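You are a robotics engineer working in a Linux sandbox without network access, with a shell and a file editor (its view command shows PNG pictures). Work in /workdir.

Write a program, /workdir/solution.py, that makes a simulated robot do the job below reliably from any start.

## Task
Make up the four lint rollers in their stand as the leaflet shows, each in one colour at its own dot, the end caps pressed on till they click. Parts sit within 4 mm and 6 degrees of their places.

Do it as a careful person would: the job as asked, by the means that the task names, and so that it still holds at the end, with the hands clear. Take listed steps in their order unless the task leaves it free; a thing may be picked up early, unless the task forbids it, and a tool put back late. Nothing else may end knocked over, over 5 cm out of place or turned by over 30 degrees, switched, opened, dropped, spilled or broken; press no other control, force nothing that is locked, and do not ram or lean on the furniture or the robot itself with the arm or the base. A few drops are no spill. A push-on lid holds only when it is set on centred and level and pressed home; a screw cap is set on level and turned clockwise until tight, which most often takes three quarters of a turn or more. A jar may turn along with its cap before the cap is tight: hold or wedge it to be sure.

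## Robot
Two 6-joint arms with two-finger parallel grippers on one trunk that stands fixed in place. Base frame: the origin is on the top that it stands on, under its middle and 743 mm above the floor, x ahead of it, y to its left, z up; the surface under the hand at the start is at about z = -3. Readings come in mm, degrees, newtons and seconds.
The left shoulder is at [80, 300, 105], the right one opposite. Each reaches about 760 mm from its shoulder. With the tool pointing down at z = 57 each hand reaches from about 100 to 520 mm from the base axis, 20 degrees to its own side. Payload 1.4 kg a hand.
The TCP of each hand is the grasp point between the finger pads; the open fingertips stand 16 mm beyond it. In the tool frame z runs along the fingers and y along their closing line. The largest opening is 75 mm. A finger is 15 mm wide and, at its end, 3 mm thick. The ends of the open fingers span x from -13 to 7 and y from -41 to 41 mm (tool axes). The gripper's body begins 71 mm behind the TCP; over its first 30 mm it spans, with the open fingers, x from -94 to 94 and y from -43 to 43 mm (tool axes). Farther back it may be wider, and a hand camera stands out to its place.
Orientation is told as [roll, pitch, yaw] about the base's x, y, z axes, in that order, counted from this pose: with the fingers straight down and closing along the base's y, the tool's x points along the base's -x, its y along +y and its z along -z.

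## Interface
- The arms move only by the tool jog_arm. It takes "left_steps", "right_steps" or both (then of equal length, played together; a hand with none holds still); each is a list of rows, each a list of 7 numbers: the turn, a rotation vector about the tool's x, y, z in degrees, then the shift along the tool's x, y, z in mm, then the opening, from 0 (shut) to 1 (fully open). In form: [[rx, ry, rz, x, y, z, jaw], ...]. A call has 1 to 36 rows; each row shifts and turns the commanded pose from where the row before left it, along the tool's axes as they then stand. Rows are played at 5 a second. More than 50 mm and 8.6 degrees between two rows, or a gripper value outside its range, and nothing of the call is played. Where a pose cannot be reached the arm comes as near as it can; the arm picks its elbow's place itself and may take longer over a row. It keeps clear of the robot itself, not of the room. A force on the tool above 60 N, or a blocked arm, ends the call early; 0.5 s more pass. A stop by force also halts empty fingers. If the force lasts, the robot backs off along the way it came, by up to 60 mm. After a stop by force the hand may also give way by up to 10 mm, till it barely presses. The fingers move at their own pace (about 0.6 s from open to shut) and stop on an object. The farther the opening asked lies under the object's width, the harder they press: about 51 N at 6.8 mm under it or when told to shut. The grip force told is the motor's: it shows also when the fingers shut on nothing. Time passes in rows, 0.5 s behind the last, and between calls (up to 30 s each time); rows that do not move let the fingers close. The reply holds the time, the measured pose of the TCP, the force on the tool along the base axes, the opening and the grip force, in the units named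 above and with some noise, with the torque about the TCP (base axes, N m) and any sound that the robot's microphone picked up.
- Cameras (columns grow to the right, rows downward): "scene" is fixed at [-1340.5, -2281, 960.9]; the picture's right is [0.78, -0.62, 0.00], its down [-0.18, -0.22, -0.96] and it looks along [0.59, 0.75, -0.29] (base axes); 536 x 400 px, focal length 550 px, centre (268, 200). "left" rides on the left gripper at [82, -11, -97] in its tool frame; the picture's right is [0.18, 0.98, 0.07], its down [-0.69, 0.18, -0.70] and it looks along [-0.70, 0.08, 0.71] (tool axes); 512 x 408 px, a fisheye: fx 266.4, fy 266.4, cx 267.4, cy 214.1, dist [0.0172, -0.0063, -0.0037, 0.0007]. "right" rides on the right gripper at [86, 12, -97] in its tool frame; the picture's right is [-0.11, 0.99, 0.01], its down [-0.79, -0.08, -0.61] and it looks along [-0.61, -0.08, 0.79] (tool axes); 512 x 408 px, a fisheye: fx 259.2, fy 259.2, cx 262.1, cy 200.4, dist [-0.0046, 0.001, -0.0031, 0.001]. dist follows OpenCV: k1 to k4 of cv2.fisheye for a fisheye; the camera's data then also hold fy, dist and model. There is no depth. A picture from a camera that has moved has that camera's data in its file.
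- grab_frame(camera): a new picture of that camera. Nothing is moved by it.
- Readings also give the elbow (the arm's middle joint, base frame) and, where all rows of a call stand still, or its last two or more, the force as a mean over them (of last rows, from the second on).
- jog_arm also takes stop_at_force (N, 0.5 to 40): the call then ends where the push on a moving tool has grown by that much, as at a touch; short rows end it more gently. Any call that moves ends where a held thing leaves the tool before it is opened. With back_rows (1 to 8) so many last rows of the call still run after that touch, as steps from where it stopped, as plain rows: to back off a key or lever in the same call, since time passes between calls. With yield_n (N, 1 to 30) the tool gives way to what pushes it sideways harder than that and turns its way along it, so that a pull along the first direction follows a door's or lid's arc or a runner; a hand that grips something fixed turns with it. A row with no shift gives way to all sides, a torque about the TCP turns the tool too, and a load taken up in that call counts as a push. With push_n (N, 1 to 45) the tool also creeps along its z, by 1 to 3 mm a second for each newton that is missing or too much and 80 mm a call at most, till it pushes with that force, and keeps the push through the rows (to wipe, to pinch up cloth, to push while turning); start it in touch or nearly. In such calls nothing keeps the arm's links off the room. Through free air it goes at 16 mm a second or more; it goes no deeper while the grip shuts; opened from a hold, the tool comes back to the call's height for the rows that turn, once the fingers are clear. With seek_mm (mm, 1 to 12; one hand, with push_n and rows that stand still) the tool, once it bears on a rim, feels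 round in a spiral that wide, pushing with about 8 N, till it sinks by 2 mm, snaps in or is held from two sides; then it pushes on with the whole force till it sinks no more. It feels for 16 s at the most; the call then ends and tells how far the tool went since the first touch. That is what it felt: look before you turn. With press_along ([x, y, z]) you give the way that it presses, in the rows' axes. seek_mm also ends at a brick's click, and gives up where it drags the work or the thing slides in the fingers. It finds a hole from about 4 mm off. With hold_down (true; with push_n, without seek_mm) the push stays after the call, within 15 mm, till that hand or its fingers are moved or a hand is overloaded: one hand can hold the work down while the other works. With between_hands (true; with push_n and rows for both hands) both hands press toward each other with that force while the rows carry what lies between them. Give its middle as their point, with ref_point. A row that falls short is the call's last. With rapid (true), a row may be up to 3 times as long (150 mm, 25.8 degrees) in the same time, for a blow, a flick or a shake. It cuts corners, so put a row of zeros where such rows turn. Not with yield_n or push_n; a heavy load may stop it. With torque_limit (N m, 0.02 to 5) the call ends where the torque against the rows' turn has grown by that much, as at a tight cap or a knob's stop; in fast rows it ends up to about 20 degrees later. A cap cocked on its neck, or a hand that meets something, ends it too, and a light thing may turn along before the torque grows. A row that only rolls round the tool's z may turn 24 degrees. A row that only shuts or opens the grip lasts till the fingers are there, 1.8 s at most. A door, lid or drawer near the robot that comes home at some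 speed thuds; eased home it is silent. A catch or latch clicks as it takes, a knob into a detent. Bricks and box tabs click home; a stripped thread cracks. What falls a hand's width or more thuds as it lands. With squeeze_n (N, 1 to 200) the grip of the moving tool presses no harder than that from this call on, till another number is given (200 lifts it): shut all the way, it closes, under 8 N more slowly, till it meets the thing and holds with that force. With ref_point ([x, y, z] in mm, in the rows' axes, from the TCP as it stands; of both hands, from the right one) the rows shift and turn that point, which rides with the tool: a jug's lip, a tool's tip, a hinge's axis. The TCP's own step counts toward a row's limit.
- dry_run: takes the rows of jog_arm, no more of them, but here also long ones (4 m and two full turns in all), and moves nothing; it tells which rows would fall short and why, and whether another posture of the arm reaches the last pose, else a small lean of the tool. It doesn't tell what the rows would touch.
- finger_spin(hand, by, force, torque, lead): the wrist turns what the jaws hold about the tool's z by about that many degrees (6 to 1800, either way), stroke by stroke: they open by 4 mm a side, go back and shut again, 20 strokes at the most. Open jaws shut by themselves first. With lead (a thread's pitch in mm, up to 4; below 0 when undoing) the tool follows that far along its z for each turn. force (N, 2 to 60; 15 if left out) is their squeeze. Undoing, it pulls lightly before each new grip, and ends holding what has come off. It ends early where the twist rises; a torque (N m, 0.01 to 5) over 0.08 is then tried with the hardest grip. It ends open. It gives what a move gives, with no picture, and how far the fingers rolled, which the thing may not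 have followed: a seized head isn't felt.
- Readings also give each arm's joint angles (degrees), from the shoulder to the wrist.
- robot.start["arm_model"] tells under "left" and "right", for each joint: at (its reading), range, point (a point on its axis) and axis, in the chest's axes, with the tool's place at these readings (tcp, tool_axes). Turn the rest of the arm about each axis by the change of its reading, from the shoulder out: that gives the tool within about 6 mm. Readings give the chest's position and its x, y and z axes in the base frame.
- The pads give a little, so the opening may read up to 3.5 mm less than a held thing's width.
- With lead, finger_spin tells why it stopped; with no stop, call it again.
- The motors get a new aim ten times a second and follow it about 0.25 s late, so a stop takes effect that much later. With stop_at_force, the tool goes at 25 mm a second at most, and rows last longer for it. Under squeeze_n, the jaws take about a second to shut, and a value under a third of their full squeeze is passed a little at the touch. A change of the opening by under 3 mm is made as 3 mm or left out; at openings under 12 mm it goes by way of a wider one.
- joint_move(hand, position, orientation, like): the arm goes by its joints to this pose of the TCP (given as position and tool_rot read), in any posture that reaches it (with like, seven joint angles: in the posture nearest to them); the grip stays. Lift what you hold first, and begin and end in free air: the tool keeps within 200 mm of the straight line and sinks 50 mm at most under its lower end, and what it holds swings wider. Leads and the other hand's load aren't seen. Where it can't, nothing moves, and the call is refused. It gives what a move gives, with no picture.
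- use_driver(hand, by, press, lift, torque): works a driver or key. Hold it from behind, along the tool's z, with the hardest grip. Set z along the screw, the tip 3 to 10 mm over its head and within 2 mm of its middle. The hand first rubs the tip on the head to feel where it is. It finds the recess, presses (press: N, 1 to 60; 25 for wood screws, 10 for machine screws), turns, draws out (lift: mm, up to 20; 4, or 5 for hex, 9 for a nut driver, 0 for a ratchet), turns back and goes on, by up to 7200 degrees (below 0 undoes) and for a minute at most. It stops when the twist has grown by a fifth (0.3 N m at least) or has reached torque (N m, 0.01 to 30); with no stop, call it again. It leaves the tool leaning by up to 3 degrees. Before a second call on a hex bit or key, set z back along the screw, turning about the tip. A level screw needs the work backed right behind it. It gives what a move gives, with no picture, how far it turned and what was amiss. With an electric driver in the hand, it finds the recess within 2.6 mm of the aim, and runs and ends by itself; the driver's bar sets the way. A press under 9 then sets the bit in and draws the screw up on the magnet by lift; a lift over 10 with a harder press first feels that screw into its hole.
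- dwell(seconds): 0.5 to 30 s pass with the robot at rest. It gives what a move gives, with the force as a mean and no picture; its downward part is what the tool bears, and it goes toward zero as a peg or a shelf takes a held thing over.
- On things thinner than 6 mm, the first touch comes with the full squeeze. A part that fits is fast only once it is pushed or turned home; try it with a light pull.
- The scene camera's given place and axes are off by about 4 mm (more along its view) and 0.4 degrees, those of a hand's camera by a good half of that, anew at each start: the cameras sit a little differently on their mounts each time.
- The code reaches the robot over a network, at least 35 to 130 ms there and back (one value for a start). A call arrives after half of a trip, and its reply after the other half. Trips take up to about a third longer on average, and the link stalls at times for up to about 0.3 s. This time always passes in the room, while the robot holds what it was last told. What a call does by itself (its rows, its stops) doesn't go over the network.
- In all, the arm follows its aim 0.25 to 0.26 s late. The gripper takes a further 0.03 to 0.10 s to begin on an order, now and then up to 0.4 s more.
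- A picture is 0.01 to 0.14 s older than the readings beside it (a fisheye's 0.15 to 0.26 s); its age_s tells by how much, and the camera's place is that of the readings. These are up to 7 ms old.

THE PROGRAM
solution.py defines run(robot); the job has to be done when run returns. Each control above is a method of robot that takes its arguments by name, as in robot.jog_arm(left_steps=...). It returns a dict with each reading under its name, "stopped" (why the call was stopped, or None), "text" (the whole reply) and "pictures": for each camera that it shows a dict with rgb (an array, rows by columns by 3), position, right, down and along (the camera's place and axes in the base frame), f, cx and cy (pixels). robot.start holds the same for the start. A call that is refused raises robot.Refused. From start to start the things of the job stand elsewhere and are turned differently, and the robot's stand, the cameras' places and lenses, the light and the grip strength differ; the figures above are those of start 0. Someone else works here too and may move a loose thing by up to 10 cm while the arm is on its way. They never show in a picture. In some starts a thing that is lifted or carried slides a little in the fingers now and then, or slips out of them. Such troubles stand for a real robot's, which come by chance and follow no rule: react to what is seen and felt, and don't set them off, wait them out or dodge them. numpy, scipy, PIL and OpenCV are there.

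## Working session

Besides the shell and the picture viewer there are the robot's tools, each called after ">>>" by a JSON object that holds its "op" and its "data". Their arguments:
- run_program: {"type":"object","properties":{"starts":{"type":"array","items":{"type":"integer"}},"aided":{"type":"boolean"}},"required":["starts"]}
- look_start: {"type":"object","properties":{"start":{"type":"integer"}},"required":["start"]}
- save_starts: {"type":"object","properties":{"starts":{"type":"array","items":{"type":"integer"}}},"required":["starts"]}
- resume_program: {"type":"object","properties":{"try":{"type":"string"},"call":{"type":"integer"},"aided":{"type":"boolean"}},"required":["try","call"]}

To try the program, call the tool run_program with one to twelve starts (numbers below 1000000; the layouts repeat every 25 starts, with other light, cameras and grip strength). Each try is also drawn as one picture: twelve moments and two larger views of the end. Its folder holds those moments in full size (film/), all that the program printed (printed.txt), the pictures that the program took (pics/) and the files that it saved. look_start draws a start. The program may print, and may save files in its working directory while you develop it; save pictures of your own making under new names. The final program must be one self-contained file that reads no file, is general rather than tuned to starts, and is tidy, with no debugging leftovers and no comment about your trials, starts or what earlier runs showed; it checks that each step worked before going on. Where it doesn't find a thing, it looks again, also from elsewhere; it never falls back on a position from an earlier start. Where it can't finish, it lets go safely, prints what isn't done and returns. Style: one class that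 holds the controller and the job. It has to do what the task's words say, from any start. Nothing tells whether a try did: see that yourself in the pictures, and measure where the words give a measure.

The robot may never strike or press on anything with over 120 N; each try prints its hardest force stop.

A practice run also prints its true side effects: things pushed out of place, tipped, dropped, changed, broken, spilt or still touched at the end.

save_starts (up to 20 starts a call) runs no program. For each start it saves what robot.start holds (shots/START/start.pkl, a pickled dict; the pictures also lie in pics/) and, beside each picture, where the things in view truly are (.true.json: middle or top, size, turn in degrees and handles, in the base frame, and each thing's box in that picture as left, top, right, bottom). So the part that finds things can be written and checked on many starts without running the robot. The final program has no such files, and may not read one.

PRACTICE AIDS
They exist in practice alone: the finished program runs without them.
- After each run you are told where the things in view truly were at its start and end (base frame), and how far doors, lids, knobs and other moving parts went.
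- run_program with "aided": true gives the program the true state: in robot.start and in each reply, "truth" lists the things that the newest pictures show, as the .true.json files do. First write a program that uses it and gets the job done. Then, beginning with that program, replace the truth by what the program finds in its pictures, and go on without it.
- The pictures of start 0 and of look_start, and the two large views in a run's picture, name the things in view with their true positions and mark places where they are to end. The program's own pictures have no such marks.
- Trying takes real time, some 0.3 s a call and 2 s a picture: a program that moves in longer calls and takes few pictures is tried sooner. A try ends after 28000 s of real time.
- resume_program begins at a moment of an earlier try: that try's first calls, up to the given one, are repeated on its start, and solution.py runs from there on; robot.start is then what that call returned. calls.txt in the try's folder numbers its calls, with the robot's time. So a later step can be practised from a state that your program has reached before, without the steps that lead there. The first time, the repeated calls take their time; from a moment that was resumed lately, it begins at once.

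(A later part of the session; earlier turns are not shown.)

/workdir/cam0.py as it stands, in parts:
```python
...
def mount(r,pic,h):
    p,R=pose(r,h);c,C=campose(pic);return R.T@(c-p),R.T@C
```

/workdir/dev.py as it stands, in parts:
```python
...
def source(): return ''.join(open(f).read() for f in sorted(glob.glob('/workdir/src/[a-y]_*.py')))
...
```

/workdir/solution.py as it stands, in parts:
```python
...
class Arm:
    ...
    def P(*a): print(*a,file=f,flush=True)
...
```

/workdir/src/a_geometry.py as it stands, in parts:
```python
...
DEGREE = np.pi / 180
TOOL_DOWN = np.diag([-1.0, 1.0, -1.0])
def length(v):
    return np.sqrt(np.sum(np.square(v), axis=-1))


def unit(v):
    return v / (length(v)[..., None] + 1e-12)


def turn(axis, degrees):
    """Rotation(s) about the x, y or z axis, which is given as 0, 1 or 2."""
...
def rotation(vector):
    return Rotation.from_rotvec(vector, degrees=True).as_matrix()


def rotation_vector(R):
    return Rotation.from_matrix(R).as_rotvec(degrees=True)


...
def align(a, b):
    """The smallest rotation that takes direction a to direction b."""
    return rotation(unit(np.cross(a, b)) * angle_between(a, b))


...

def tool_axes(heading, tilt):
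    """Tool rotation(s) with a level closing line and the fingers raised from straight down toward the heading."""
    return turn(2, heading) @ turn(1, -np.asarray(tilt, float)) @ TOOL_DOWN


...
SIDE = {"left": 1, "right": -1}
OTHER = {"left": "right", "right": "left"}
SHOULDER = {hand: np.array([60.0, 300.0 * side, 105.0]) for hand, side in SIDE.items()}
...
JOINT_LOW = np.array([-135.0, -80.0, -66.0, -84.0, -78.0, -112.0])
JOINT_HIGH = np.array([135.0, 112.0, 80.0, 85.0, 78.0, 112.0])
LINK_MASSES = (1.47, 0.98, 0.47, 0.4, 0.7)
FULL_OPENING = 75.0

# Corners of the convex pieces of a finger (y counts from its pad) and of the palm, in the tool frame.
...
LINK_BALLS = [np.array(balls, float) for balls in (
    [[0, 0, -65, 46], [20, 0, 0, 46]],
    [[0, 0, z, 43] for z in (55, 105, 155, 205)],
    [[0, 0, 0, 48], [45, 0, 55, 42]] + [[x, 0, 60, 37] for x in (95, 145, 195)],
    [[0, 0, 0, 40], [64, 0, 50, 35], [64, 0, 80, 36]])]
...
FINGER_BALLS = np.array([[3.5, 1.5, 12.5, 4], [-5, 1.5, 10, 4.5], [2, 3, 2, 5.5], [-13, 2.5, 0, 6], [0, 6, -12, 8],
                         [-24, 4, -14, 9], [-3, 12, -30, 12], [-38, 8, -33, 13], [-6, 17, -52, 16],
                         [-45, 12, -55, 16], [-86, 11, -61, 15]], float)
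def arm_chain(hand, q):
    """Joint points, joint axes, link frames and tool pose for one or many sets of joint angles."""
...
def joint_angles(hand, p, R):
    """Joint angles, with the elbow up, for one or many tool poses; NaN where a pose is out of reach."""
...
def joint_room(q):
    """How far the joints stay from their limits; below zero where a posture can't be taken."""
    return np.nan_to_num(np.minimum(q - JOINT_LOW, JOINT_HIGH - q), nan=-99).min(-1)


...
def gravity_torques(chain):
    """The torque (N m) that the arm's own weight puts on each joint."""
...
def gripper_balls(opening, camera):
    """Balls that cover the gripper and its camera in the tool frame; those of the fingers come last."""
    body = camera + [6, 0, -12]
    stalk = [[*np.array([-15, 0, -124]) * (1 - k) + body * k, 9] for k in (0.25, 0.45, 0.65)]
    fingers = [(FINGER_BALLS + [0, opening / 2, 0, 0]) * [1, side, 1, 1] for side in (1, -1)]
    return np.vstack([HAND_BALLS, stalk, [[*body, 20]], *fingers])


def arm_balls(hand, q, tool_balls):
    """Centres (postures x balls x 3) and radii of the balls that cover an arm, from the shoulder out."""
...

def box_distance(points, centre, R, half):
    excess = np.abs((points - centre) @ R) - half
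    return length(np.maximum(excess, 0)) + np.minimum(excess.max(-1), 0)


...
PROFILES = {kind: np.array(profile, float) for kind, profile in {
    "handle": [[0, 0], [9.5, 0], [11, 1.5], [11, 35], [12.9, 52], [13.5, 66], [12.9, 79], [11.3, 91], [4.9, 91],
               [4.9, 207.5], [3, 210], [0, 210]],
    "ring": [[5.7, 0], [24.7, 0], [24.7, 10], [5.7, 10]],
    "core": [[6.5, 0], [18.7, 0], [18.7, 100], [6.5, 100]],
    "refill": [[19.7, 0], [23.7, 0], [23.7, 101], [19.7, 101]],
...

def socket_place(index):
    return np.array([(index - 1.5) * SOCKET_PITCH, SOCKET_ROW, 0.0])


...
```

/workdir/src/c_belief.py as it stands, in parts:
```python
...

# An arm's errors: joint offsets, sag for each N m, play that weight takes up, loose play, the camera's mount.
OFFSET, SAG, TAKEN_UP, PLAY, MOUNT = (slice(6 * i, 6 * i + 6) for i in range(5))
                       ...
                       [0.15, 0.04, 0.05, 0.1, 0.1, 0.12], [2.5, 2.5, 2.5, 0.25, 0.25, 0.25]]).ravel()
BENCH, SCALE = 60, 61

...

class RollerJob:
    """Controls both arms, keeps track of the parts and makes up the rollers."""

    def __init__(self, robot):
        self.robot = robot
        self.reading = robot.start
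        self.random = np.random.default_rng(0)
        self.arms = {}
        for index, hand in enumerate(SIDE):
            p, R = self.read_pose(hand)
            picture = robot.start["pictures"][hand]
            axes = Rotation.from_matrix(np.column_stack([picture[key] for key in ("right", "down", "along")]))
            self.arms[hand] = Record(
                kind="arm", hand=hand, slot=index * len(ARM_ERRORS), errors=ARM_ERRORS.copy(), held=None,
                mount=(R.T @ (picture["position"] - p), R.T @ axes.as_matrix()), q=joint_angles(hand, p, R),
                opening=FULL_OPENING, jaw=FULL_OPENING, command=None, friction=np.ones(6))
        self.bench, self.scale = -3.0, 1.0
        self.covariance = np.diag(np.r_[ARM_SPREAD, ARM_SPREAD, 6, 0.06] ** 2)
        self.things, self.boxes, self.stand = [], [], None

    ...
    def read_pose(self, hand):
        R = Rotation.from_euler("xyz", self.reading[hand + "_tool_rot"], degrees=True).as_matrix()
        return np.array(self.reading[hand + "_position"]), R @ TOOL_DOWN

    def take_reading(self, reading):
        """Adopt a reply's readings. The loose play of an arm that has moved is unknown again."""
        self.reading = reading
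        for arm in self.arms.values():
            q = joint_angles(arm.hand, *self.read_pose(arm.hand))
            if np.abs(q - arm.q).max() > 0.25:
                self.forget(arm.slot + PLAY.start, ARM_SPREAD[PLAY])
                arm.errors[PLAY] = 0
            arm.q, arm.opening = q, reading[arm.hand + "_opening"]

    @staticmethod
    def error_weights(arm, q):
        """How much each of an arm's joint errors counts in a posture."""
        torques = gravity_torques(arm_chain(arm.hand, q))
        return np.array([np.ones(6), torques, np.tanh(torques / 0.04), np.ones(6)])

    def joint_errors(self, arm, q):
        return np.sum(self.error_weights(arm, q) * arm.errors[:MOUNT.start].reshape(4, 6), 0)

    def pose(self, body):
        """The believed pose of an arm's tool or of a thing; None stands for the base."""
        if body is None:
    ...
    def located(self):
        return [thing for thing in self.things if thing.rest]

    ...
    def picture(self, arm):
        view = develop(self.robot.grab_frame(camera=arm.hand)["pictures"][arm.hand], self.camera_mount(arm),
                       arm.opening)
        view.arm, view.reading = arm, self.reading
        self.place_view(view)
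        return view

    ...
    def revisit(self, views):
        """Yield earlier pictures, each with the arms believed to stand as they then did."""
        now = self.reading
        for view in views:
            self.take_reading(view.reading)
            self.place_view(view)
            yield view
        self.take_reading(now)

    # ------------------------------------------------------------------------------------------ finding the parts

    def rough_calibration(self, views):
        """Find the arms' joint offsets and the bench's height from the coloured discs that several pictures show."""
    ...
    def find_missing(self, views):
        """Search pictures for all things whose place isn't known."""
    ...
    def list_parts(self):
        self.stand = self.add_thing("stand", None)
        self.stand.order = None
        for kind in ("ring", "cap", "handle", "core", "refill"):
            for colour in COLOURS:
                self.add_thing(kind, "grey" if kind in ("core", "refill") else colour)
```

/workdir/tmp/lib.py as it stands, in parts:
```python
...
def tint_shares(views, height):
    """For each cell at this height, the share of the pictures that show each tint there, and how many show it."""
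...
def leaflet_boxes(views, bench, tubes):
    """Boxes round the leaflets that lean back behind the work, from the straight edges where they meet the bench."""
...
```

```bash
cd /workdir && python - <<'EOF'
import re
s=open('src/a_geometry.py').read()
a=s.index('    "handle": [[0, 0], [9.5');b=s.index('def socket_place')
s=s[:a]+'''    "handle": [[0, 0], [9.3, 0], [10.8, 1.5], [11, 35], [12.9, 52], [13.5, 66], [13, 79], [11.3, 91], [4.8, 91],
               [4.7, 208], [2.6, 211], [0, 211]],
    "ring": [[5.7, 0], [24.5, 0], [24.5, 9.5], [5.7, 9.5]],
    "core": [[5.6, 0], [18.7, 0], [18.7, 99.7], [5.6, 99.7]],
    "refill": [[19.35, 0], [24, 0], [24, 101], [19.35, 101]],
    "cap": [[0, 0], [21, 0], [21, 14.5], [19.5, 16], [0, 16]],
    "socket": [[13.1, 9.7], [18.2, 9.7], [18.2, 41.2], [13.1, 41.2]],
    "dot": [[0, 9.7], [9.1, 9.7], [9.1, 9.9], [0, 9.9]]}.items()}
RADIUS = {kind: profile[:, 0].max() for kind, profile in PROFILES.items()}
HEIGHT = {kind: profile[:, 1].max() for kind, profile in PROFILES.items()}
GRIP_LENGTH, ROD_RADIUS = 91.0, 4.8
STAND_HALF = np.array([159.0, 45.5, 4.85])
SOCKET_PITCH, SOCKET_ROW, DOT_ROW = 79.05, -9.0, 27.9


'''+s[b:]
s=s.replace('''FULL_OPENING = 75.0
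''','''JOINT_REACH = np.array([5.5, 5.5, 5.5, 4.5, 4.0, 3.0])
STIFFNESS = np.array([80.0, 80.0, 80.0, 10.0, 10.0, 10.0]) * DEGREE
FRICTION_LAG = np.array([0.28, 0.15, 0.3, 0.5, 0.6, 0.45])
FRICTION_PER_TORQUE = np.array([0.0, 0.11, 0.09, 0.3, 0.3, 0.0])
FULL_OPENING = 75.0
MAST = [(np.array(start, float), np.array(end, float), radius) for start, end, radius in (
    ([-5, 0, -10], [-5, 0, 62], 60), ([0, 0, 0], [0, 0, 122], 48), ([0, 0, 115], [-140, 0, 500], 30))]
''')
open('src/a_geometry.py','w').write(s)
s=open('src/c_belief.py').read()
a=s.index("# An arm's errors");b=s.index('BENCH, SCALE')
s=s[:a]+'''# An arm's errors: joint offsets, sag for each N m, backlash, what differs with each posture, the camera's mount.
OFFSET, SAG, BACKLASH, PLAY, MOUNT = (slice(6 * i, 6 * i + 6) for i in range(5))
ARM_ERRORS = np.array([[0, 0, 0, 0, 0, 0], [0, 0.04, 0.08, 0.35, 0.3, 0.3], [0.11, 0, 0, 0.13, 0.11, 0.08],
                       [0, 0, 0, 0, 0, 0], [0, 0, 0, 0, 0, 0]]).ravel()
ARM_SPREAD = np.array([[0.5, 0.4, 0.4, 1.5, 1.8, 2.2], [0, 0.02, 0.03, 0.1, 0.2, 0.3], [0.04, 0, 0, 0.04, 0.04, 0.04],
                       [0.11, 0.04, 0.05, 0.1, 0.1, 0.11], [2.5, 2.5, 2.5, 0.25, 0.25, 0.25]]).ravel()
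'''+s[b:]
s=s.replace("command=None, friction=np.ones(6))","command=None, slack=np.zeros(6), way=np.zeros(6, int),\n                trim=np.zeros((3, 6)))")
s=s.replace("self.things, self.boxes, self.stand = [], [], None","self.things, self.boxes, self.trays, self.stand, self.bare = [], [], [], None, None")
a=s.index("    def take_reading");b=s.index('    def joint_errors')
s=s[:a]+'''    def take_reading(self, reading):
        """Adopt a reply's readings. What was known of an arm's errors in its last posture fades as it moves."""
        self.reading = reading
        for arm in self.arms.values():
            q = joint_angles(arm.hand, *self.read_pose(arm.hand))
            moved = np.where(np.abs(q - arm.q).max() > 0.15, q - arm.q, 0)
            kept, span = np.exp(-length(moved) / 10), slice(arm.slot + PLAY.start, arm.slot + PLAY.stop)
            arm.errors[PLAY] *= kept
            self.covariance[span] *= kept
            self.covariance[:, span] *= kept
            self.covariance[span, span] += np.diag(ARM_SPREAD[PLAY] ** 2) * (1 - kept ** 2)
            arm.slack = np.clip(arm.slack + moved / 0.13, -1, 1)
            arm.q, arm.opening = q, reading[arm.hand + "_opening"]

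    @staticmethod
    def error_weights(arm, q):
        """How much each of an arm's joint errors counts in a posture."""
        torques = gravity_torques(arm_chain(arm.hand, q))
        return np.array([np.ones(6), torques, np.clip(torques / 0.06 - arm.slack, -1, 1), np.ones(6)])

'''+s[b:]
s=s.replace("view.arm, view.reading = arm, self.reading","view.arm, view.reading, view.slack = arm, self.reading, arm.slack")
s=s.replace('''        now = self.reading
        for view in views:
            self.take_reading(view.reading)
''','''        now, slacks = self.reading, [arm.slack for arm in self.arms.values()]
        for view in views:
            self.take_reading(view.reading)
            view.arm.slack = view.slack
''').replace('''        self.take_reading(now)
''','''        self.take_reading(now)
        for arm, slack in zip(self.arms.values(), slacks):
            arm.slack = slack
''')
open('src/c_belief.py','w').write(s)
EOF
cat > src/d_motion.py <<'EOF'

    # ------------------------------------------------------------------------------------------ keeping clear

    def hulls(self, thing):
        """Cylinders (start, end, radius) that cover a thing."""
        p, R = self.pose(thing)
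        if thing.kind == "stand":
            pieces = [(socket_place(i), socket_place(i) + Z * HEIGHT["socket"], RADIUS["socket"]) for i in range(4)]
        elif thing.kind == "handle":
            pieces = [(0 * Z, Z * GRIP_LENGTH, RADIUS["handle"]), (Z * GRIP_LENGTH, Z * HEIGHT["handle"], ROD_RADIUS)]
        else:
            pieces = [(0 * Z, Z * HEIGHT[thing.kind], RADIUS[thing.kind])]
        return [(p + R @ start * self.scale, p + R @ end * self.scale, radius * self.scale)
                for start, end, radius in pieces]

    def tool_balls(self, arm):
        """Balls that cover an arm's gripper and what it holds, in the tool frame."""
        p, R = self.pose(arm)
        balls = []
        for start, end, radius in self.hulls(arm.held) if arm.held else []:
            rim = turn(2, np.linspace(0, 360, int(radius / 2.5), endpoint=False)) @ X @ self.pose(arm.held)[1].T
            for middle in np.linspace(start, end, 2 + int(length(end - start) / 18)):
                balls += [[*(middle + spoke * (radius - 3) - p) @ R, 4] for spoke in rim]
        return np.vstack([*balls, gripper_balls(max(arm.opening, arm.jaw), arm.mount[0])])

    def surroundings(self, arm, near=(), other_postures=None):
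        """What an arm has to keep clear of. At work its fingers may come up to the things that are named as near."""
        other = self.arms[OTHER[arm.hand]]
        postures = other.q[None] if other_postures is None else np.reshape(other_postures, (-1, 6))
        centres, radii = arm_balls(other.hand, postures, self.tool_balls(other))
        shapes = [(cylinder_distance, piece, False) for piece in MAST]
        shapes += [(box_distance, box, False) for box in self.boxes] + [(box_distance, box, True) for box in self.trays]
        shapes += [(box_distance, (base * [1, 1, 0], np.eye(3), np.array([42, 105, 14])), True)
                   for base in SHOULDER.values()]
        shapes.append((cylinder_distance, (SHOULDER[other.hand] - Z * 105, SHOULDER[other.hand] + Z * 50, 65), False))
        for thing in self.located():
            if thing.rest != "held":
                shapes += [(cylinder_distance, hull, thing.slot in near) for hull in self.hulls(thing)]
            if thing.kind == "stand":
                p, R = self.pose(thing)
                shapes.append((box_distance, (p, R, STAND_HALF * [1, 1, 2] * self.scale), False))
        return Record(shapes=shapes, centres=centres.reshape(-1, 3), radii=np.tile(radii, len(postures)) + 8)

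    def clearance(self, arm, q, tool_balls, around, at_work=False):
        """The least distance, for each posture, between an arm and its surroundings, itself included."""
        centres, radii = arm_balls(arm.hand, q, tool_balls)
        base, upper, _, hand = np.cumsum([len(balls) for balls in LINK_BALLS])
        own = ball_gaps(centres[:, hand:], centres[:, :upper], radii[:upper]) - radii[hand:]
        wrist = np.sum((centres[:, hand - 1] - SHOULDER[arm.hand]) * turn(2, q[:, 0])[..., 0], 1) - 50
        centres, radii = centres[:, base:], radii[base:]
        fingers = at_work * 999.0 * (np.arange(len(radii)) >= len(radii) - 2 * len(FINGER_BALLS))
        gaps = (centres[..., 2] - radii - self.bench) * (1 if at_work else 0.4) + radii + fingers
        if len(around.radii):
            gaps = np.minimum(gaps, ball_gaps(centres, around.centres[None], around.radii))
        middles = centres.mean(0)
        spread = length(centres - middles).max(0) + radii + 40
        for distance, shape, near in around.shapes:
            close = distance(middles, *shape) < spread
            if close.any():
                gaps[:, close] = np.minimum(gaps[:, close], distance(centres[:, close], *shape) + near * fingers[close])
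        return np.min([(gaps - radii).min(1), own.min(1), wrist], 0)

    def route(self, arm, goal):
        """Postures that lead an arm to the goal through free air, found by two random trees."""
        balls, around = self.tool_balls(arm), self.surroundings(arm)
        ends = np.array([self.posture(arm), goal])
        tight = self.clearance(arm, ends, balls, around) - 2

        def free_part(a, b):
            line = np.linspace(a, b, 2 + int(length((b - a) * JOINT_REACH) / 10))
            needed = np.minimum(margin, (tight + 0.15 * length((line[:, None] - ends) * JOINT_REACH)).min(1))
            blocked = np.flatnonzero(self.clearance(arm, line, balls, around) < needed)
            return (line[int(blocked[0] * 0.7)], False) if len(blocked) else (b, True)

        def grow(tree, target):
            branch = min(tree, key=lambda branch: length((branch[-1] - target) * JOINT_REACH))
            end, arrived = free_part(branch[-1], target)
            tree.append(branch + [end])
            return arrived

        trees, margin = ([[ends[0]]], [[ends[1]]]), 20
        if free_part(*ends)[1]:
            return ends
        for count in range(500):
            margin = 20 if count < 200 else 10
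            spread = self.random.uniform(20, 200 + count) / JOINT_REACH
            target = self.random.normal(ends[0] + (ends[1] - ends[0]) * self.random.beta(0.5, 0.5), spread)
            grow(trees[count % 2], np.clip(target, JOINT_LOW, JOINT_HIGH))
            if grow(trees[1 - count % 2], trees[count % 2][-1][-1]):
                break
        else:
            raise RuntimeError(f"the {arm.hand} arm finds no free way")
        path = trees[0][-1] + trees[1][-1][-2::-1]
        for _ in range(40):
            i, j = np.sort(self.random.choice(len(path) - 1, 2))
            a, b = (path[k] + (path[k + 1] - path[k]) * self.random.random() for k in (i, j))
            if i < j and free_part(a, b)[1]:
                path = path[:i + 1] + [a, b] + path[j + 1:]
        for i in range(len(path) - 2, 0, -1):
            if free_part(path[i - 1], path[i + 1])[1]:
                del path[i]
        return np.array(path)

    # ------------------------------------------------------------------------------------------ moving

    def posture(self, arm):
        """The joint angles that an arm is believed to have truly."""
        return arm.q + self.joint_errors(arm, arm.q)

    def anchor(self, arm, lift=0.0):
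        """Command an arm to where it is, or just above, so that its commanded pose is known."""
        p, R = self.read_pose(arm.hand)
        angles = Rotation.from_matrix(R @ TOOL_DOWN).as_euler("xyz", degrees=True)
        try:
            reply = self.robot.joint_move(hand=arm.hand, position=(p + Z * lift).tolist(), orientation=angles.tolist())
            arm.command = joint_angles(arm.hand, p + Z * lift, R)
            self.take_reading(reply)
        except self.robot.Refused:
            arm.command = arm.q

    def play(self, arm, commands, **options):
        """Send joint commands to an arm, as rows of steps of its tool."""
        commands = np.vstack([arm.command, commands])
        while True:
            chain = arm_chain(arm.hand, commands)
            back = chain.R[:-1].transpose(0, 2, 1)
            turns, shifts = rotation_vector(back @ chain.R[1:]), np.einsum("nij,nj->ni", back, np.diff(chain.p, axis=0))
            long = np.flatnonzero((length(turns) > 8.4) | (length(shifts) > 48))
            if not len(long):
                break
            commands = np.insert(commands, long + 1, (commands[long] + commands[long + 1]) / 2, 0)
        rows = np.column_stack([turns, shifts, np.full(len(turns), arm.jaw / FULL_OPENING)]).tolist()
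        for first in range(0, len(rows), 36):
            self.take_reading(self.robot.jog_arm(**{arm.hand + "_steps": rows[first:first + 36]}, **options))
            if self.reading["stopped"]:
                reason = self.reading["stopped"]
                self.anchor(arm)
                raise RuntimeError(reason)
        arm.command = commands[-1]

    @staticmethod
    def lead(arm, q):
        """How far each joint's command has to be ahead of it to overcome friction, in the way that it last went."""
        lag = FRICTION_LAG + FRICTION_PER_TORQUE * np.abs(gravity_torques(arm_chain(arm.hand, q)))
        return arm.way * lag + arm.trim[arm.way, np.arange(6)]

    def drive(self, arm, path, learn=0.3):
        """Follow true postures, with the commands ahead by the friction, which is learnt from where the arm stops."""
        start = at = arm.q
        commands = []
        for posture in path:
            goal = posture - self.joint_errors(arm, posture)
            moving = np.abs(goal - at) > 0.07
            arm.way = np.where(moving, np.sign(goal - at), arm.way).astype(int)
            at = np.where(moving | (arm.way * (goal - at) > 0), goal, at)
            commands.append(at + self.lead(arm, at))
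        self.play(arm, commands + commands[-1:])
        trim = arm.trim[arm.way, np.arange(6)] + learn * (at - arm.q) * (np.abs(at - start) > 0.07)
        arm.trim[arm.way, np.arange(6)] = np.clip(trim, -TRIM_LIMIT, TRIM_LIMIT)

    def travel(self, arm, goal):
        """Take an arm to a posture through free air."""
        path = self.route(arm, goal)
        for a, b in zip(path, path[1:]):
            chain = arm_chain(arm.hand, np.linspace(a, b, 9))
            swing = length(rotation_vector(chain.R[1:] @ chain.R[:-1].transpose(0, 2, 1)))
            rows = 8 * max(length(np.diff(chain.p, axis=0)).max() / 42, swing.max() / 8, np.abs(b - a).max() / 80)
            self.drive(arm, a + (b - a) * eased(rows)[:, None])
            if np.abs(self.posture(arm) - b).max() > 4:
                self.anchor(arm)
                raise RuntimeError(f"the {arm.hand} arm was held up on its way")

    def glide(self, arm, p, R, step=10.0, learn=0.3):
        """Move the tool to a pose along a straight line."""
        here, axes = self.pose(arm)
        swing = rotation_vector(R @ axes.T)
        shares = eased(max(length(p - here), 3 * length(swing)) / step)[:, None]
        path = joint_angles(arm.hand, here + (p - here) * shares, rotation(swing * shares) @ axes)
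        if joint_room(path).min() < -6:
            raise RuntimeError(f"a pose is out of the {arm.hand} arm's reach")
        self.drive(arm, path, learn)

    def settle(self, arm, p, R, tolerance, point=np.zeros(3)):
        """Bring the tool to a pose in free air, and nudge it till a point of the tool frame is within the tolerance."""
        for count in range(7):
            self.glide(arm, p, R, learn=0.6 if count else 0.3)
            here, axes = self.pose(arm)
            if length((here - p + (axes - R) @ point) * [1, 1, 0.7]) < tolerance * (1 + count / 6):
                break

    def set_jaws(self, arm, opening, squeeze=200):
        arm.jaw = min(opening, FULL_OPENING)
        self.play(arm, [arm.command] * 2, squeeze_n=squeeze)

    # ------------------------------------------------------------------------------------------ looking around

    def viewpoint(self, arm, target, distance, elevation, across=None, other_postures=None):
        """Put a camera where it sees a point well, if a direction is given from the side of that."""
        headings, tilts, ranges, sides = (grid.ravel() for grid in np.meshgrid(
            np.arange(-180, 180, 15) + self.random.uniform(0, 15), np.arange(0, 70, 10),
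            distance * np.array([0.8, 1.0, 1.3, 1.7, 2.2]), [-0.45, 0, 0.45]))
        R = tool_axes(headings, tilts)
        sight = np.einsum("nij,nj->ni", R, unit([-0.45, 0, 1] + sides[:, None] * Y))
        eyes = target - sight * ranges[:, None]
        q = joint_angles(arm.hand, eyes - R @ arm.mount[0], R)
        cost = (np.abs(np.log(ranges / distance)) + np.abs(np.degrees(np.arcsin(-sight[:, 2])) - elevation) / 50
                + 0.3 * np.abs(sides) + length((q - arm.q) * JOINT_REACH) / 1500)
        if across is not None:
            cost += 1.5 * (sight @ unit(across)) ** 2
        order = [i for i in np.argsort(cost) if joint_room(q[i]) > 4][:400]
        around = self.surroundings(arm, other_postures=other_postures)
        for first in range(0, len(order), 40):
            batch = np.array(order[first:first + 40])
            good = self.clearance(arm, q[batch], gripper_balls(FULL_OPENING, arm.mount[0]), around) > 24
            lines = np.linspace(eyes[batch], target - 45 * sight[batch], 16, axis=1)
            good &= ball_gaps(lines, around.centres[None], around.radii).min(1) > -4
            for shape_distance, shape, _ in around.shapes:
                good &= shape_distance(lines, *shape).min(1) > 0
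            if good.any():
                arm.jaw = FULL_OPENING
                self.travel(arm, q[batch[good][0]])
                return True
        return False

    def still_picture(self, arm):
        self.play(arm, [arm.command])
        return self.picture(arm)

    def survey(self):
        """Picture the bench from above what may stand on it, and find the parts, the tray and the leaflets."""
        self.list_parts()
        unknown = [(np.array([500, 0, 0]), np.eye(3), np.array([370, 900, 105])),
                   (np.array([500, 0, -50]), turn(1, 31), np.array([80, 900, 420]))]
        self.boxes, views = unknown, []
        for arm in self.arms.values():
            self.anchor(arm, 25)
        for arm in self.arms.values():
            arm.jaw = 0
            for swing, reach, height, tilt, twist in SURVEY:
                swing *= SIDE[arm.hand]
                p = SHOULDER[arm.hand] * [1, 1, 0] + turn(2, swing) @ [reach, 0, height]
                self.travel(arm, joint_angles(arm.hand, p, tool_axes(swing + twist * SIDE[arm.hand], tilt)))
                views.append(self.still_picture(arm))
        self.map_bench(views)

    def map_bench(self, views):
        self.rough_calibration(views)
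        self.find_missing(views)
        list(self.revisit(views))
        self.bare = tint_shares(views, self.bench)[0]["bench"]
        self.boxes = leaflet_boxes(views, self.bench, [thing.p for thing in self.located() if thing.colour == "grey"])
        for thing in self.located():
            if thing.rest == "lying" and thing.p[2] > self.bench + 18:
                middle = thing.p + thing.R[:, 2] * HEIGHT["handle"] / 2 * self.scale - Z * 24
                self.trays.append((middle, align(X, unit(thing.R[:, 2] * [1, 1, 0])), np.array([130, 45, 18])))
EOF
python - <<'EOF'
s=open('/workdir/src/a_geometry.py').read()
s=s.replace('''def box_distance(''','''def ball_gaps(points, centres, radii):
    """For rows of points, the distance from each to the nearest ball of the same row."""
    squares = np.sum(points ** 2, 2)[:, :, None] + np.sum(centres ** 2, 2)[:, None]
    return (np.sqrt(np.abs(squares - 2 * points @ centres.transpose(0, 2, 1))) - radii).min(2)


def box_distance(''')
s=s.replace('''def tool_axes(''','''def eased(steps):
    """Shares of a way that is this many full steps long, with a gentle start and end."""
    count = int(np.ceil(steps + min(steps, 2) + 1e-6))
    speeds = np.minimum(np.minimum(np.arange(1, count + 1), np.arange(count, 0, -1)), 3)
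    return np.cumsum(speeds) / speeds.sum()


def tool_axes(''')
s=s.replace("FULL_OPENING = 75.0\n","TRIM_LIMIT = np.array([0.35, 0.7, 0.7, 1.5, 1.0, 0.6])\nFULL_OPENING = 75.0\n")
open('/workdir/src/a_geometry.py','w').write(s)
s=open('/workdir/src/c_belief.py').read()
s=s.replace('''

class RollerJob:''','''
# The first pictures: the arm's swing to its own side, the tool's reach and height, its tilt and its turn.
SURVEY = ((0, 380, 185, 15, 15), (42, 370, 185, 15, -15), (60, 200, 160, 0, 0), (5, 200, 160, 0, 20),
          (-45, 200, 160, 0, -20), (-72, 290, 160, 0, -20), (-58, 390, 190, 18, 25), (-28, 400, 190, 18, -20),
          (-25, 390, 210, 28, 25), (10, 300, 230, 25, -10))


class RollerJob:''')
open('/workdir/src/c_belief.py','w').write(s)
EOF
cat > build.py <<'EOF'
import sys,dev
open('/workdir/solution.py','w').write(dev.source()+''.join(open(f).read() for f in sys.argv[1:]))
EOF
cat > w_survey.py <<'EOF'

import pickle,time
np.set_printoptions(precision=2,suppress=True,linewidth=200)
def run(robot):
    log=[];f=open('log.txt','w')
    class Dev(RollerJob):
        def picture(s,arm):
            pic=robot.grab_frame(camera=arm.hand)['pictures'][arm.hand];log.append(dict(h=arm.hand,r=s.reading,pic=pic,slack=arm.slack))
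        def map_bench(s,views): pass
        def drive(s,arm,path,learn=0.3):
            super().drive(arm,path,learn);c=arm_chain(arm.hand,path[-1]);print(arm.hand,len(path),'err',s.posture(arm)-path[-1],'way',arm.way,'tcp',s.pose(arm)[0]-c.p,file=f)
    j=Dev(robot)
    try: j.survey()
    finally: pickle.dump(dict(log=log,start=robot.start),open('log.pkl','wb'))
    a=j.arms['right'];p,R=j.pose(a)
    for k in range(6):
        print('settle',file=f);j.settle(a,p+j.random.normal(0,[2,2,2] if k%2 else [15,15,10]),R,0.4)
    print(a.trim,file=f)
EOF
python build.py w_survey.py
```

```text
(no output)
```

>>> {"op": "run_program", "data": {"starts": [0,4], "aided": true}}

```text
start 0: the program ran to its end; ended at 128 s after 108 calls; force stops 0; side effects: none; picture: runs/009_start0/film.png
truly, at the start (base frame, mm): roller stand middle [207.0, -141.0, 19.0], turned -95.0 degrees; orange roller handle middle [309.0, -474.0, 24.0], turned -83.0 degrees; orange guard ring middle [286.0, -288.0, 3.0], turned -103.0 degrees; roller core middle [160.0, 175.0, 50.0], turned -33.0 degrees; sticky refill middle [407.0, 65.0, 50.0], turned -91.0 degrees; blue roller handle middle [295.0, -365.0, 24.0], turned -83.0 degrees; blue guard ring middle [304.0, -89.0, 3.0], turned -88.0 degrees; roller core middle [45.0, -92.0, 50.0], turned -146.0 degrees; sticky refill middle [330.0, 124.0, 50.0], turned -27.0 degrees; green roller handle middle [317.0, -530.0, 24.0], turned -82.0 degrees; green guard ring middle [329.0, -20.0, 3.0], turned -76.0 degrees; roller core middle [348.0, 273.0, 50.0], turned -107.0 degrees; sticky refill middle [560.0, 207.0, 50.0], turned 123.0 degrees; red roller handle middle [302.0, -420.0, 24.0], turned -83.0 degrees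; red guard ring middle [339.0, -188.0, 3.0], turned 18.0 degrees; roller core middle [268.0, 118.0, 50.0], turned -21.0 degrees
truly, at the end (base frame, mm): roller stand middle [207.0, -141.0, 19.0], turned -95.0 degrees; orange roller handle middle [309.0, -474.0, 24.0], turned -83.0 degrees; orange guard ring middle [286.0, -288.0, 3.0], turned -103.0 degrees; roller core middle [160.0, 175.0, 50.0], turned -33.0 degrees; sticky refill middle [407.0, 65.0, 50.0], turned -91.0 degrees; blue roller handle middle [295.0, -365.0, 24.0], turned -83.0 degrees; blue guard ring middle [304.0, -89.0, 3.0], turned -88.0 degrees; roller core middle [45.0, -92.0, 50.0], turned -146.0 degrees; sticky refill middle [330.0, 124.0, 50.0], turned -27.0 degrees; green roller handle middle [317.0, -530.0, 24.0], turned -82.0 degrees; green guard ring middle [329.0, -20.0, 3.0], turned -76.0 degrees; roller core middle [348.0, 273.0, 50.0], turned -107.0 degrees; sticky refill middle [560.0, 207.0, 50.0], turned 123.0 degrees; red roller handle middle [302.0, -420.0, 24.0], turned -83.0 degrees; red guard ring middle [339.0, -188.0, 3.0], turned 18.0 degrees; roller core middle [268.0, 118.0, 50.0], turned -21.0 degrees

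start 4: the program ran to its end; ended at 128 s after 102 calls; force stops 0; side effects: none; picture: runs/009_start4/film.png
truly, at the start (base frame, mm): roller stand middle [279.0, -98.0, 17.0], turned -93.0 degrees; orange roller handle middle [345.0, -414.0, 22.0], turned -89.0 degrees; orange guard ring middle [362.0, -228.0, 2.0], turned -94.0 degrees; roller core middle [418.0, 96.0, 46.0], turned -6.0 degrees; sticky refill middle [84.0, 81.0, 46.0], turned -43.0 degrees; blue roller handle middle [342.0, -312.0, 22.0], turned -88.0 degrees; blue guard ring middle [130.0, -48.0, 2.0], turned 93.0 degrees; roller core middle [347.0, 289.0, 46.0], turned -72.0 degrees; sticky refill middle [121.0, 185.0, 46.0], turned 134.0 degrees; green roller handle middle [343.0, -475.0, 22.0], turned -95.0 degrees; green guard ring middle [223.0, 155.0, 2.0], turned 165.0 degrees; roller core middle [676.0, 122.0, 46.0], turned -134.0 degrees; sticky refill middle [503.0, 159.0, 46.0], turned 79.0 degrees; red roller handle middle [343.0, -364.0, 22.0], turned -89.0 degrees; red guard ring middle [391.0, -58.0, 2.0], turned -129.0 degrees; roller core middle [314.0, 221.0, 46.0], turned -59.0 degrees
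truly, at the end (base frame, mm): roller stand middle [279.0, -98.0, 17.0], turned -93.0 degrees; orange roller handle middle [345.0, -414.0, 22.0], turned -89.0 degrees; orange guard ring middle [362.0, -228.0, 2.0], turned -94.0 degrees; roller core middle [418.0, 96.0, 46.0], turned -6.0 degrees; sticky refill middle [84.0, 81.0, 46.0], turned -43.0 degrees; blue roller handle middle [342.0, -312.0, 22.0], turned -88.0 degrees; blue guard ring middle [130.0, -48.0, 2.0], turned 93.0 degrees; roller core middle [347.0, 289.0, 46.0], turned -72.0 degrees; sticky refill middle [121.0, 185.0, 46.0], turned 134.0 degrees; green roller handle middle [343.0, -475.0, 22.0], turned -95.0 degrees; green guard ring middle [223.0, 155.0, 2.0], turned 165.0 degrees; roller core middle [676.0, 122.0, 46.0], turned -134.0 degrees; sticky refill middle [503.0, 159.0, 46.0], turned 79.0 degrees; red roller handle middle [343.0, -364.0, 22.0], turned -89.0 degrees; red guard ring middle [391.0, -58.0, 2.0], turned -129.0 degrees; roller core middle [314.0, 221.0, 46.0], turned -59.0 degrees
```

```bash
cd /workdir; cat runs/009_start0/log.txt | tail -42
```

```text
right 5 err [-0.42 -0.38  0.06 -0.16 -0.18  0.12] way [ 1  1 -1  1  1  1] tcp [-0.61 -1.64  1.87]
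right 1 err [-0.23 -0.29 -0.02 -0.08 -0.16  0.04] way [ 1  1 -1  1  1 -1] tcp [-0.4  -0.74  1.68]
right 1 err [ 0.19 -0.21 -0.09  0.06  0.32  0.  ] way [ 1  1 -1  1  1 -1] tcp [-0.5   0.2   1.48]
right 1 err [ 0.01 -0.05  0.2   0.05  0.18 -0.03] way [-1  1  1  1 -1 -1] tcp [-0.82 -0.36 -0.82]
right 1 err [-0.    0.11  0.17  0.15 -0.1  -0.05] way [-1  1 -1  1 -1 -1] tcp [-0.72  0.34 -1.61]
right 1 err [-0.02  0.1  -0.64  0.16 -0.05 -0.11] way [-1 -1 -1 -1  1 -1] tcp [ 1.03 -0.2   2.56]
right 1 err [-0.04 -0.17  0.01 -0.23 -0.05 -0.08] way [-1 -1  1 -1  1  1] tcp [ 0.52 -0.24  1.06]
settle
right 5 err [ 0.13  0.21 -0.37  0.14  0.13 -0.16] way [-1 -1  1 -1 -1 -1] tcp [0.83 0.02 0.69]
right 1 err [-0.17  0.13 -0.15 -0.02 -0.3  -0.09] way [-1 -1  1 -1 -1  1] tcp [ 0.72 -0.26  0.18]
right 1 err [-0.14  0.03  0.13 -0.03 -0.23 -0.09] way [ 1 -1  1 -1  1  1] tcp [-0.12 -0.1  -0.79]
right 1 err [ 0.06  0.01  0.12 -0.06  0.01 -0.01] way [ 1 -1 -1 -1  1  1] tcp [ 0.01  0.28 -0.59]
settle
right 4 err [-0.16 -0.08  0.25 -0.07 -0.16 -0.22] way [ 1  1 -1  1  1  1] tcp [-0.51 -0.51 -0.79]
right 1 err [-0.2  -0.01  0.15  0.07 -0.22 -0.18] way [ 1  1 -1  1  1  1] tcp [-0.71 -0.51 -0.78]
right 1 err [-0.14  0.2  -0.21  0.22 -0.19 -0.12] way [ 1  1 -1  1  1  1] tcp [ 0.   -0.32 -0.19]
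settle
right 4 err [ 0.71  0.35 -0.62  0.45  0.67  0.45] way [-1 -1  1 -1 -1 -1] tcp [0.68 2.04 0.89]
right 1 err [ 0.26 -0.18 -0.08  0.09  0.41  0.07] way [-1 -1  1 -1 -1 -1] tcp [-0.53  0.36  1.18]
right 1 err [-0.27 -0.1   0.44 -0.26 -0.42 -0.08] way [-1  1  1 -1 -1 -1] tcp [-0.25 -0.23 -1.42]
right 1 err [-0.16  0.69 -0.53  0.24 -0.1   0.04] way [ 1  1 -1  1  1  1] tcp [ 1.67 -0.88 -0.9 ]
right 1 err [-0.01 -0.24 -0.12 -0.01  0.18  0.33] way [ 1 -1  1 -1  1  1] tcp [-0.33 -0.27  1.79]
right 1 err [ 0.17 -0.16  0.09 -0.06  0.15  0.18] way [ 1  1  1 -1 -1 -1] tcp [-0.23  0.66  0.38]
right 1 err [ 0.14  0.13  0.11 -0.16  0.15  0.06] way [-1  1 -1 -1 -1 -1] tcp [ 0.73  0.2  -1.03]
settle
right 4 err [ 0.18  0.2  -0.   -0.19 -0.06  0.  ] way [-1  1 -1 -1 -1 -1] tcp [ 1.44  0.76 -0.79]
right 1 err [ 0.1   0.13  0.03 -0.24 -0.06 -0.14] way [-1 -1 -1  1 -1 -1] tcp [ 1.34  0.27 -0.5 ]
right 1 err [ 0.1   0.13  0.02 -0.14 -0.06  0.05] way [-1 -1 -1  1 -1  1] tcp [ 0.94  0.52 -0.59]
right 1 err [ 0.05 -0.07 -0.05 -0.06 -0.08  0.11] way [-1 -1 -1  1 -1  1] tcp [0.35 0.54 0.71]
right 1 err [-0.27  0.02 -0.05  0.1  -0.01 -0.14] way [-1  1 -1  1  1 -1] tcp [-0.57 -1.43  0.04]
right 1 err [-0.12  0.03 -0.07 -0.02  0.07 -0.08] way [ 1  1 -1 -1  1  1] tcp [ 0.1  -0.95  0.24]
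right 1 err [ 0.18  0.02  0.05 -0.1   0.05  0.13] way [ 1  1  1 -1 -1  1] tcp [ 0.5   0.79 -0.28]
settle
right 4 err [-0.18 -0.19 -0.11  0.08 -0.08 -0.29] way [ 1 -1  1  1  1  1] tcp [-0.59 -0.8   1.42]
right 1 err [-0.06 -0.12 -0.02  0.21 -0.04 -0.12] way [1 1 1 1 1 1] tcp [-1.09 -0.1   0.44]
right 1 err [ 0.02 -0.09 -0.04  0.19  0.04  0.05] way [ 1  1  1 -1  1  1] tcp [-0.89  0.2   0.43]
right 1 err [0.07 0.2  0.05 0.1  0.11 0.07] way [ 1  1  1 -1  1  1] tcp [-0.09  0.1  -1.37]
right 1 err [0.17 0.12 0.05 0.09 0.1  0.34] way [ 1 -1  1 -1 -1  1] tcp [-0.13  0.88 -0.97]
right 1 err [0.01 0.15 0.   0.14 0.08 0.25] way [-1 -1  1 -1 -1 -1] tcp [-0.28  0.05 -0.88]
[[ 0.    0.    0.    0.    0.    0.  ]
 [ 0.03 -0.28 -0.05 -0.05 -0.01  0.14]
 [-0.05 -0.31  0.37 -0.39 -0.13 -0.24]]
```

```bash
cd /workdir && cat > w_fr.py <<'EOF'

import pickle,time
np.set_printoptions(precision=2,suppress=True,linewidth=250)
def run(robot):
    f=open('log.txt','w');j=RollerJob(robot);a=j.arms['right'];j.anchor(a,25)
    j.travel(a,joint_angles('right',np.array([330,-200,270.]),tool_axes(10,50)))
    out={}
    def rec(name,cmds):
        q0=a.q.copy();L=[]
        for c in cmds:
            j.play(a,c() if callable(c) else c);L.append([a.command-q0,a.q-q0,j.pose(a)[0].tolist()+[0,0,0]])
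        L=np.array(L);out[name]=L;print(name,'cmd0',L[0,0],file=f);print((100*L[:,1].T).round().astype(int),file=f)
    d=np.array([1,1,-1,1,1,1.]);c=a.command+2*d
    j.play(a,[c-d,c-d/2,c]);rec('ramp',[[c+d*0.04*k] for k in range(30)])
    c=a.command;rec('wait',[[c]*10]*4)
    band=np.abs(a.command-a.q);print('band',band,file=f)
    c0=a.q.copy();j.play(a,[c0])
    rec('pulse',[lambda k=k:[c0+d*(band+0.05*k),a.q] for k in range(36)])
    c0=a.q.copy()
    rec('pulse back',[lambda k=k:[c0-d*(band+0.05*k),a.q] for k in range(36)])
    pickle.dump(out,open('log.pkl','wb'))
EOF
python build.py w_fr.py
```

```text
(no output)
```

>>> {"op": "run_program", "data": {"starts": [0], "aided": true}}

```text
start 0: the program ran to its end; ended at 114 s after 110 calls; force stops 0; side effects: none; picture: runs/010_start0/film.png
truly, at the start (base frame, mm): roller stand middle [207.0, -141.0, 19.0], turned -95.0 degrees; orange roller handle middle [309.0, -474.0, 24.0], turned -83.0 degrees; orange guard ring middle [286.0, -288.0, 3.0], turned -103.0 degrees; roller core middle [160.0, 175.0, 50.0], turned -33.0 degrees; sticky refill middle [407.0, 65.0, 50.0], turned -91.0 degrees; blue roller handle middle [295.0, -365.0, 24.0], turned -83.0 degrees; blue guard ring middle [304.0, -89.0, 3.0], turned -88.0 degrees; roller core middle [45.0, -92.0, 50.0], turned -146.0 degrees; sticky refill middle [330.0, 124.0, 50.0], turned -27.0 degrees; green roller handle middle [317.0, -530.0, 24.0], turned -82.0 degrees; green guard ring middle [329.0, -20.0, 3.0], turned -76.0 degrees; roller core middle [348.0, 273.0, 50.0], turned -107.0 degrees; sticky refill middle [560.0, 207.0, 50.0], turned 123.0 degrees; red roller handle middle [302.0, -420.0, 24.0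], turned -83.0 degrees; red guard ring middle [339.0, -188.0, 3.0], turned 18.0 degrees; roller core middle [268.0, 118.0, 50.0], turned -21.0 degrees
truly, at the end (base frame, mm): roller stand middle [207.0, -141.0, 19.0], turned -95.0 degrees; orange roller handle middle [309.0, -474.0, 24.0], turned -83.0 degrees; orange guard ring middle [286.0, -288.0, 3.0], turned -103.0 degrees; roller core middle [160.0, 175.0, 50.0], turned -33.0 degrees; sticky refill middle [407.0, 65.0, 50.0], turned -91.0 degrees; blue roller handle middle [295.0, -365.0, 24.0], turned -83.0 degrees; blue guard ring middle [304.0, -89.0, 3.0], turned -88.0 degrees; roller core middle [45.0, -92.0, 50.0], turned -146.0 degrees; sticky refill middle [330.0, 124.0, 50.0], turned -27.0 degrees; green roller handle middle [317.0, -530.0, 24.0], turned -82.0 degrees; green guard ring middle [329.0, -20.0, 3.0], turned -76.0 degrees; roller core middle [348.0, 273.0, 50.0], turned -107.0 degrees; sticky refill middle [560.0, 207.0, 50.0], turned 123.0 degrees; red roller handle middle [302.0, -420.0, 24.0], turned -83.0 degrees; red guard ring middle [339.0, -188.0, 3.0], turned 18.0 degrees; roller core middle [268.0, 118.0, 50.0], turned -21.0 degrees
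```

```bash
cd /workdir && cat runs/010_start0/log.txt | tr -s ' '
```

```text
ramp cmd0 [ 0.47 0.72 -1.55 1.13 0.78 1.03]
[[ 5 5 5 23 20 26 26 26 26 26 56 51 49 71 74 74 71 77 82 84 85 85 85 89 88 88 101 105 134 134]
 [ 32 32 32 30 29 58 58 58 58 58 67 96 101 103 108 108 107 108 106 107 109 109 109 112 109 109 162 164 169 169]
 [ -33 -33 -33 -42 -42 -62 -62 -62 -62 -62 -86 -119 -131 -154 -162 -162 -159 -159 -158 -159 -160 -160 -160 -160 -158 -158 -192 -194 -198 -198]
 [ 3 3 3 15 15 8 8 8 8 8 39 84 100 115 130 130 127 128 127 130 129 129 129 129 127 127 150 153 157 157]
 [ 9 9 9 13 11 15 15 15 15 15 43 36 32 48 58 58 55 60 54 63 64 64 64 77 69 69 108 119 140 140]
 [ 16 16 16 28 26 30 30 30 30 30 60 80 81 100 105 105 103 107 110 118 119 119 119 122 115 115 140 150 170 170]]
wait cmd0 [ 0.28 0.19 -0.72 0.72 0.54 0.49]
[[0 0 0 0]
 [0 0 0 0]
 [0 0 0 0]
 [0 0 0 0]
 [0 0 0 0]
 [0 0 0 0]]
band [0.28 0.19 0.72 0.72 0.54 0.49]
pulse cmd0 [0. 0. 0. 0. 0. 0.]
[[ -9 -29 -24 -30 -32 -34 -34 -38 -32 -32 -27 -7 -27 -32 -25 14 31 67 59 44 40 40 46 49 43 60 59 75 75 57 60 66 46 53 68 77]
 [ -2 -9 -7 -7 -6 -7 -7 -10 6 6 7 12 26 34 27 46 47 52 50 54 54 54 88 92 90 89 90 108 108 104 103 123 122 122 123 125]
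 [ 1 8 6 7 6 6 6 10 -12 -12 -14 -21 -25 -36 -26 -60 -56 -64 -63 -61 -62 -62 -88 -91 -89 -87 -90 -95 -95 -90 -89 -129 -123 -123 -126 -127]
 [ 1 -1 0 -2 0 -1 -1 7 26 26 27 32 28 41 31 64 60 67 65 70 69 69 87 89 88 90 92 105 105 102 102 136 131 133 134 133]
 [ 0 -6 -3 -7 -1 -3 -3 -16 -4 -4 -8 7 -7 -13 1 30 33 45 38 35 32 32 51 61 54 69 66 85 85 79 78 93 90 95 91 91]
 [ 0 -6 -3 -7 -1 -3 -3 -10 -3 -3 -7 8 -10 -11 -2 22 33 45 39 32 29 29 40 49 51 57 63 74 74 68 77 78 84 89 85 85]]
pulse back cmd0 [0. 0. 0. 0. 0. 0.]
[[ 14 11 10 16 14 10 10 -10 -15 -39 -60 -87 -97 -116 -113 -110 -108 -110 -131 -131 -127 -114 -114 -113 -113 -123 -142 -134 -137 -138 -144 -137 -147 -135 -135 -145]
 [ -3 -5 -3 -2 -4 -3 -3 2 3 8 4 -1 6 5 4 4 3 4 -11 -26 -28 -37 -40 -39 -39 -69 -73 -74 -72 -72 -86 -84 -92 -86 -95 -105]
 [ 7 11 10 9 10 10 10 5 5 -1 4 8 -3 6 12 19 18 19 41 53 62 81 83 77 77 101 106 107 108 109 116 112 128 127 137 147]
 [ 9 7 6 7 7 6 6 1 2 8 5 2 14 5 1 -5 -4 -5 -7 -16 -21 -38 -40 -34 -34 -53 -59 -59 -61 -63 -70 -64 -75 -68 -81 -93]
 [ 10 8 7 12 10 7 7 -7 -3 -26 -31 -46 -50 -59 -57 -50 -56 -50 -75 -75 -70 -58 -65 -64 -64 -77 -96 -97 -92 -98 -109 -94 -108 -100 -105 -112]
 [ 6 4 3 8 6 3 3 -11 -7 -16 -30 -36 -53 -53 -52 -63 -69 -63 -83 -78 -82 -75 -83 -82 -82 -94 -95 -96 -92 -106 -113 -108 -121 -117 -127 -130]]
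```

```bash
cd /workdir && cat > w_fr.py <<'EOF'

import pickle,time
np.set_printoptions(precision=2,suppress=True,linewidth=250)
def run(robot):
    f=open('log.txt','w');j=RollerJob(robot);a=j.arms['right'];j.anchor(a,25)
    j.travel(a,joint_angles('right',np.array([400,-100,270.]),tool_axes(20,50)))
    out={}
    def rec(name,cmds,k):
        q0=a.q.copy();L=[];P=[];p0=j.read_pose('right')[0]
        for c in cmds:
            j.play(a,c() if callable(c) else c);L.append([a.command-q0,a.q-q0]);P.append(length(j.read_pose('right')[0]-p0))
        L=np.array(L);out[name]=L;print(name,'cmd0',L[0,0],'end',L[-1,1],file=f);print((100*L[:,1,k]).round().astype(int),file=f);print((10*np.array(P)).round().astype(int),file=f)
    for k in (0,1,2,3,4):
        d=np.eye(6)[k];c=a.q+2*d
        j.play(a,[c-d,c-d/2,c]);rec(f'ramp{k}',[[c+d*0.04*i] for i in range(26)],k)
    pickle.dump(out,open('log.pkl','wb'))
EOF
python build.py w_fr.py
```

```text
(no output)
```

>>> {"op": "run_program", "data": {"starts": [0], "aided": true}}

```text
start 0: the program ran to its end; ended at 116 s after 137 calls; force stops 0; side effects: none; picture: runs/011_start0/film.png
truly, at the start (base frame, mm): roller stand middle [207.0, -141.0, 19.0], turned -95.0 degrees; orange roller handle middle [309.0, -474.0, 24.0], turned -83.0 degrees; orange guard ring middle [286.0, -288.0, 3.0], turned -103.0 degrees; roller core middle [160.0, 175.0, 50.0], turned -33.0 degrees; sticky refill middle [407.0, 65.0, 50.0], turned -91.0 degrees; blue roller handle middle [295.0, -365.0, 24.0], turned -83.0 degrees; blue guard ring middle [304.0, -89.0, 3.0], turned -88.0 degrees; roller core middle [45.0, -92.0, 50.0], turned -146.0 degrees; sticky refill middle [330.0, 124.0, 50.0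], turned -27.0 degrees; green roller handle middle [317.0, -530.0, 24.0], turned -82.0 degrees; green guard ring middle [329.0, -20.0, 3.0], turned -76.0 degrees; roller core middle [348.0, 273.0, 50.0], turned -107.0 degrees; sticky refill middle [560.0, 207.0, 50.0], turned 123.0 degrees; red roller handle middle [302.0, -420.0, 24.0], turned -83.0 degrees; red guard ring middle [339.0, -188.0, 3.0], turned 18.0 degrees; roller core middle [268.0, 118.0, 50.0], turned -21.0 degrees
truly, at the end (base frame, mm): roller stand middle [207.0, -141.0, 19.0], turned -95.0 degrees; orange roller handle middle [309.0, -474.0, 24.0], turned -83.0 degrees; orange guard ring middle [286.0, -288.0, 3.0], turned -103.0 degrees; roller core middle [160.0, 175.0, 50.0], turned -33.0 degrees; sticky refill middle [407.0, 65.0, 50.0], turned -91.0 degrees; blue roller handle middle [295.0, -365.0, 24.0], turned -83.0 degrees; roller core middle [45.0, -92.0, 50.0], turned -146.0 degrees; sticky refill middle [330.0, 124.0, 50.0], turned -27.0 degrees; green roller handle middle [317.0, -530.0, 24.0], turned -82.0 degrees; green guard ring middle [329.0, -20.0, 3.0], turned -76.0 degrees; roller core middle [348.0, 273.0, 50.0], turned -107.0 degrees; sticky refill middle [560.0, 207.0, 50.0], turned 123.0 degrees; red roller handle middle [302.0, -420.0, 24.0], turned -83.0 degrees; red guard ring middle [339.0, -188.0, 3.0], turned 18.0 degrees; roller core middle [268.0, 118.0, 50.0], turned -21.0 degrees; sticky refill middle [408.0, 174.0, 50.0], turned -43.0 degrees
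```

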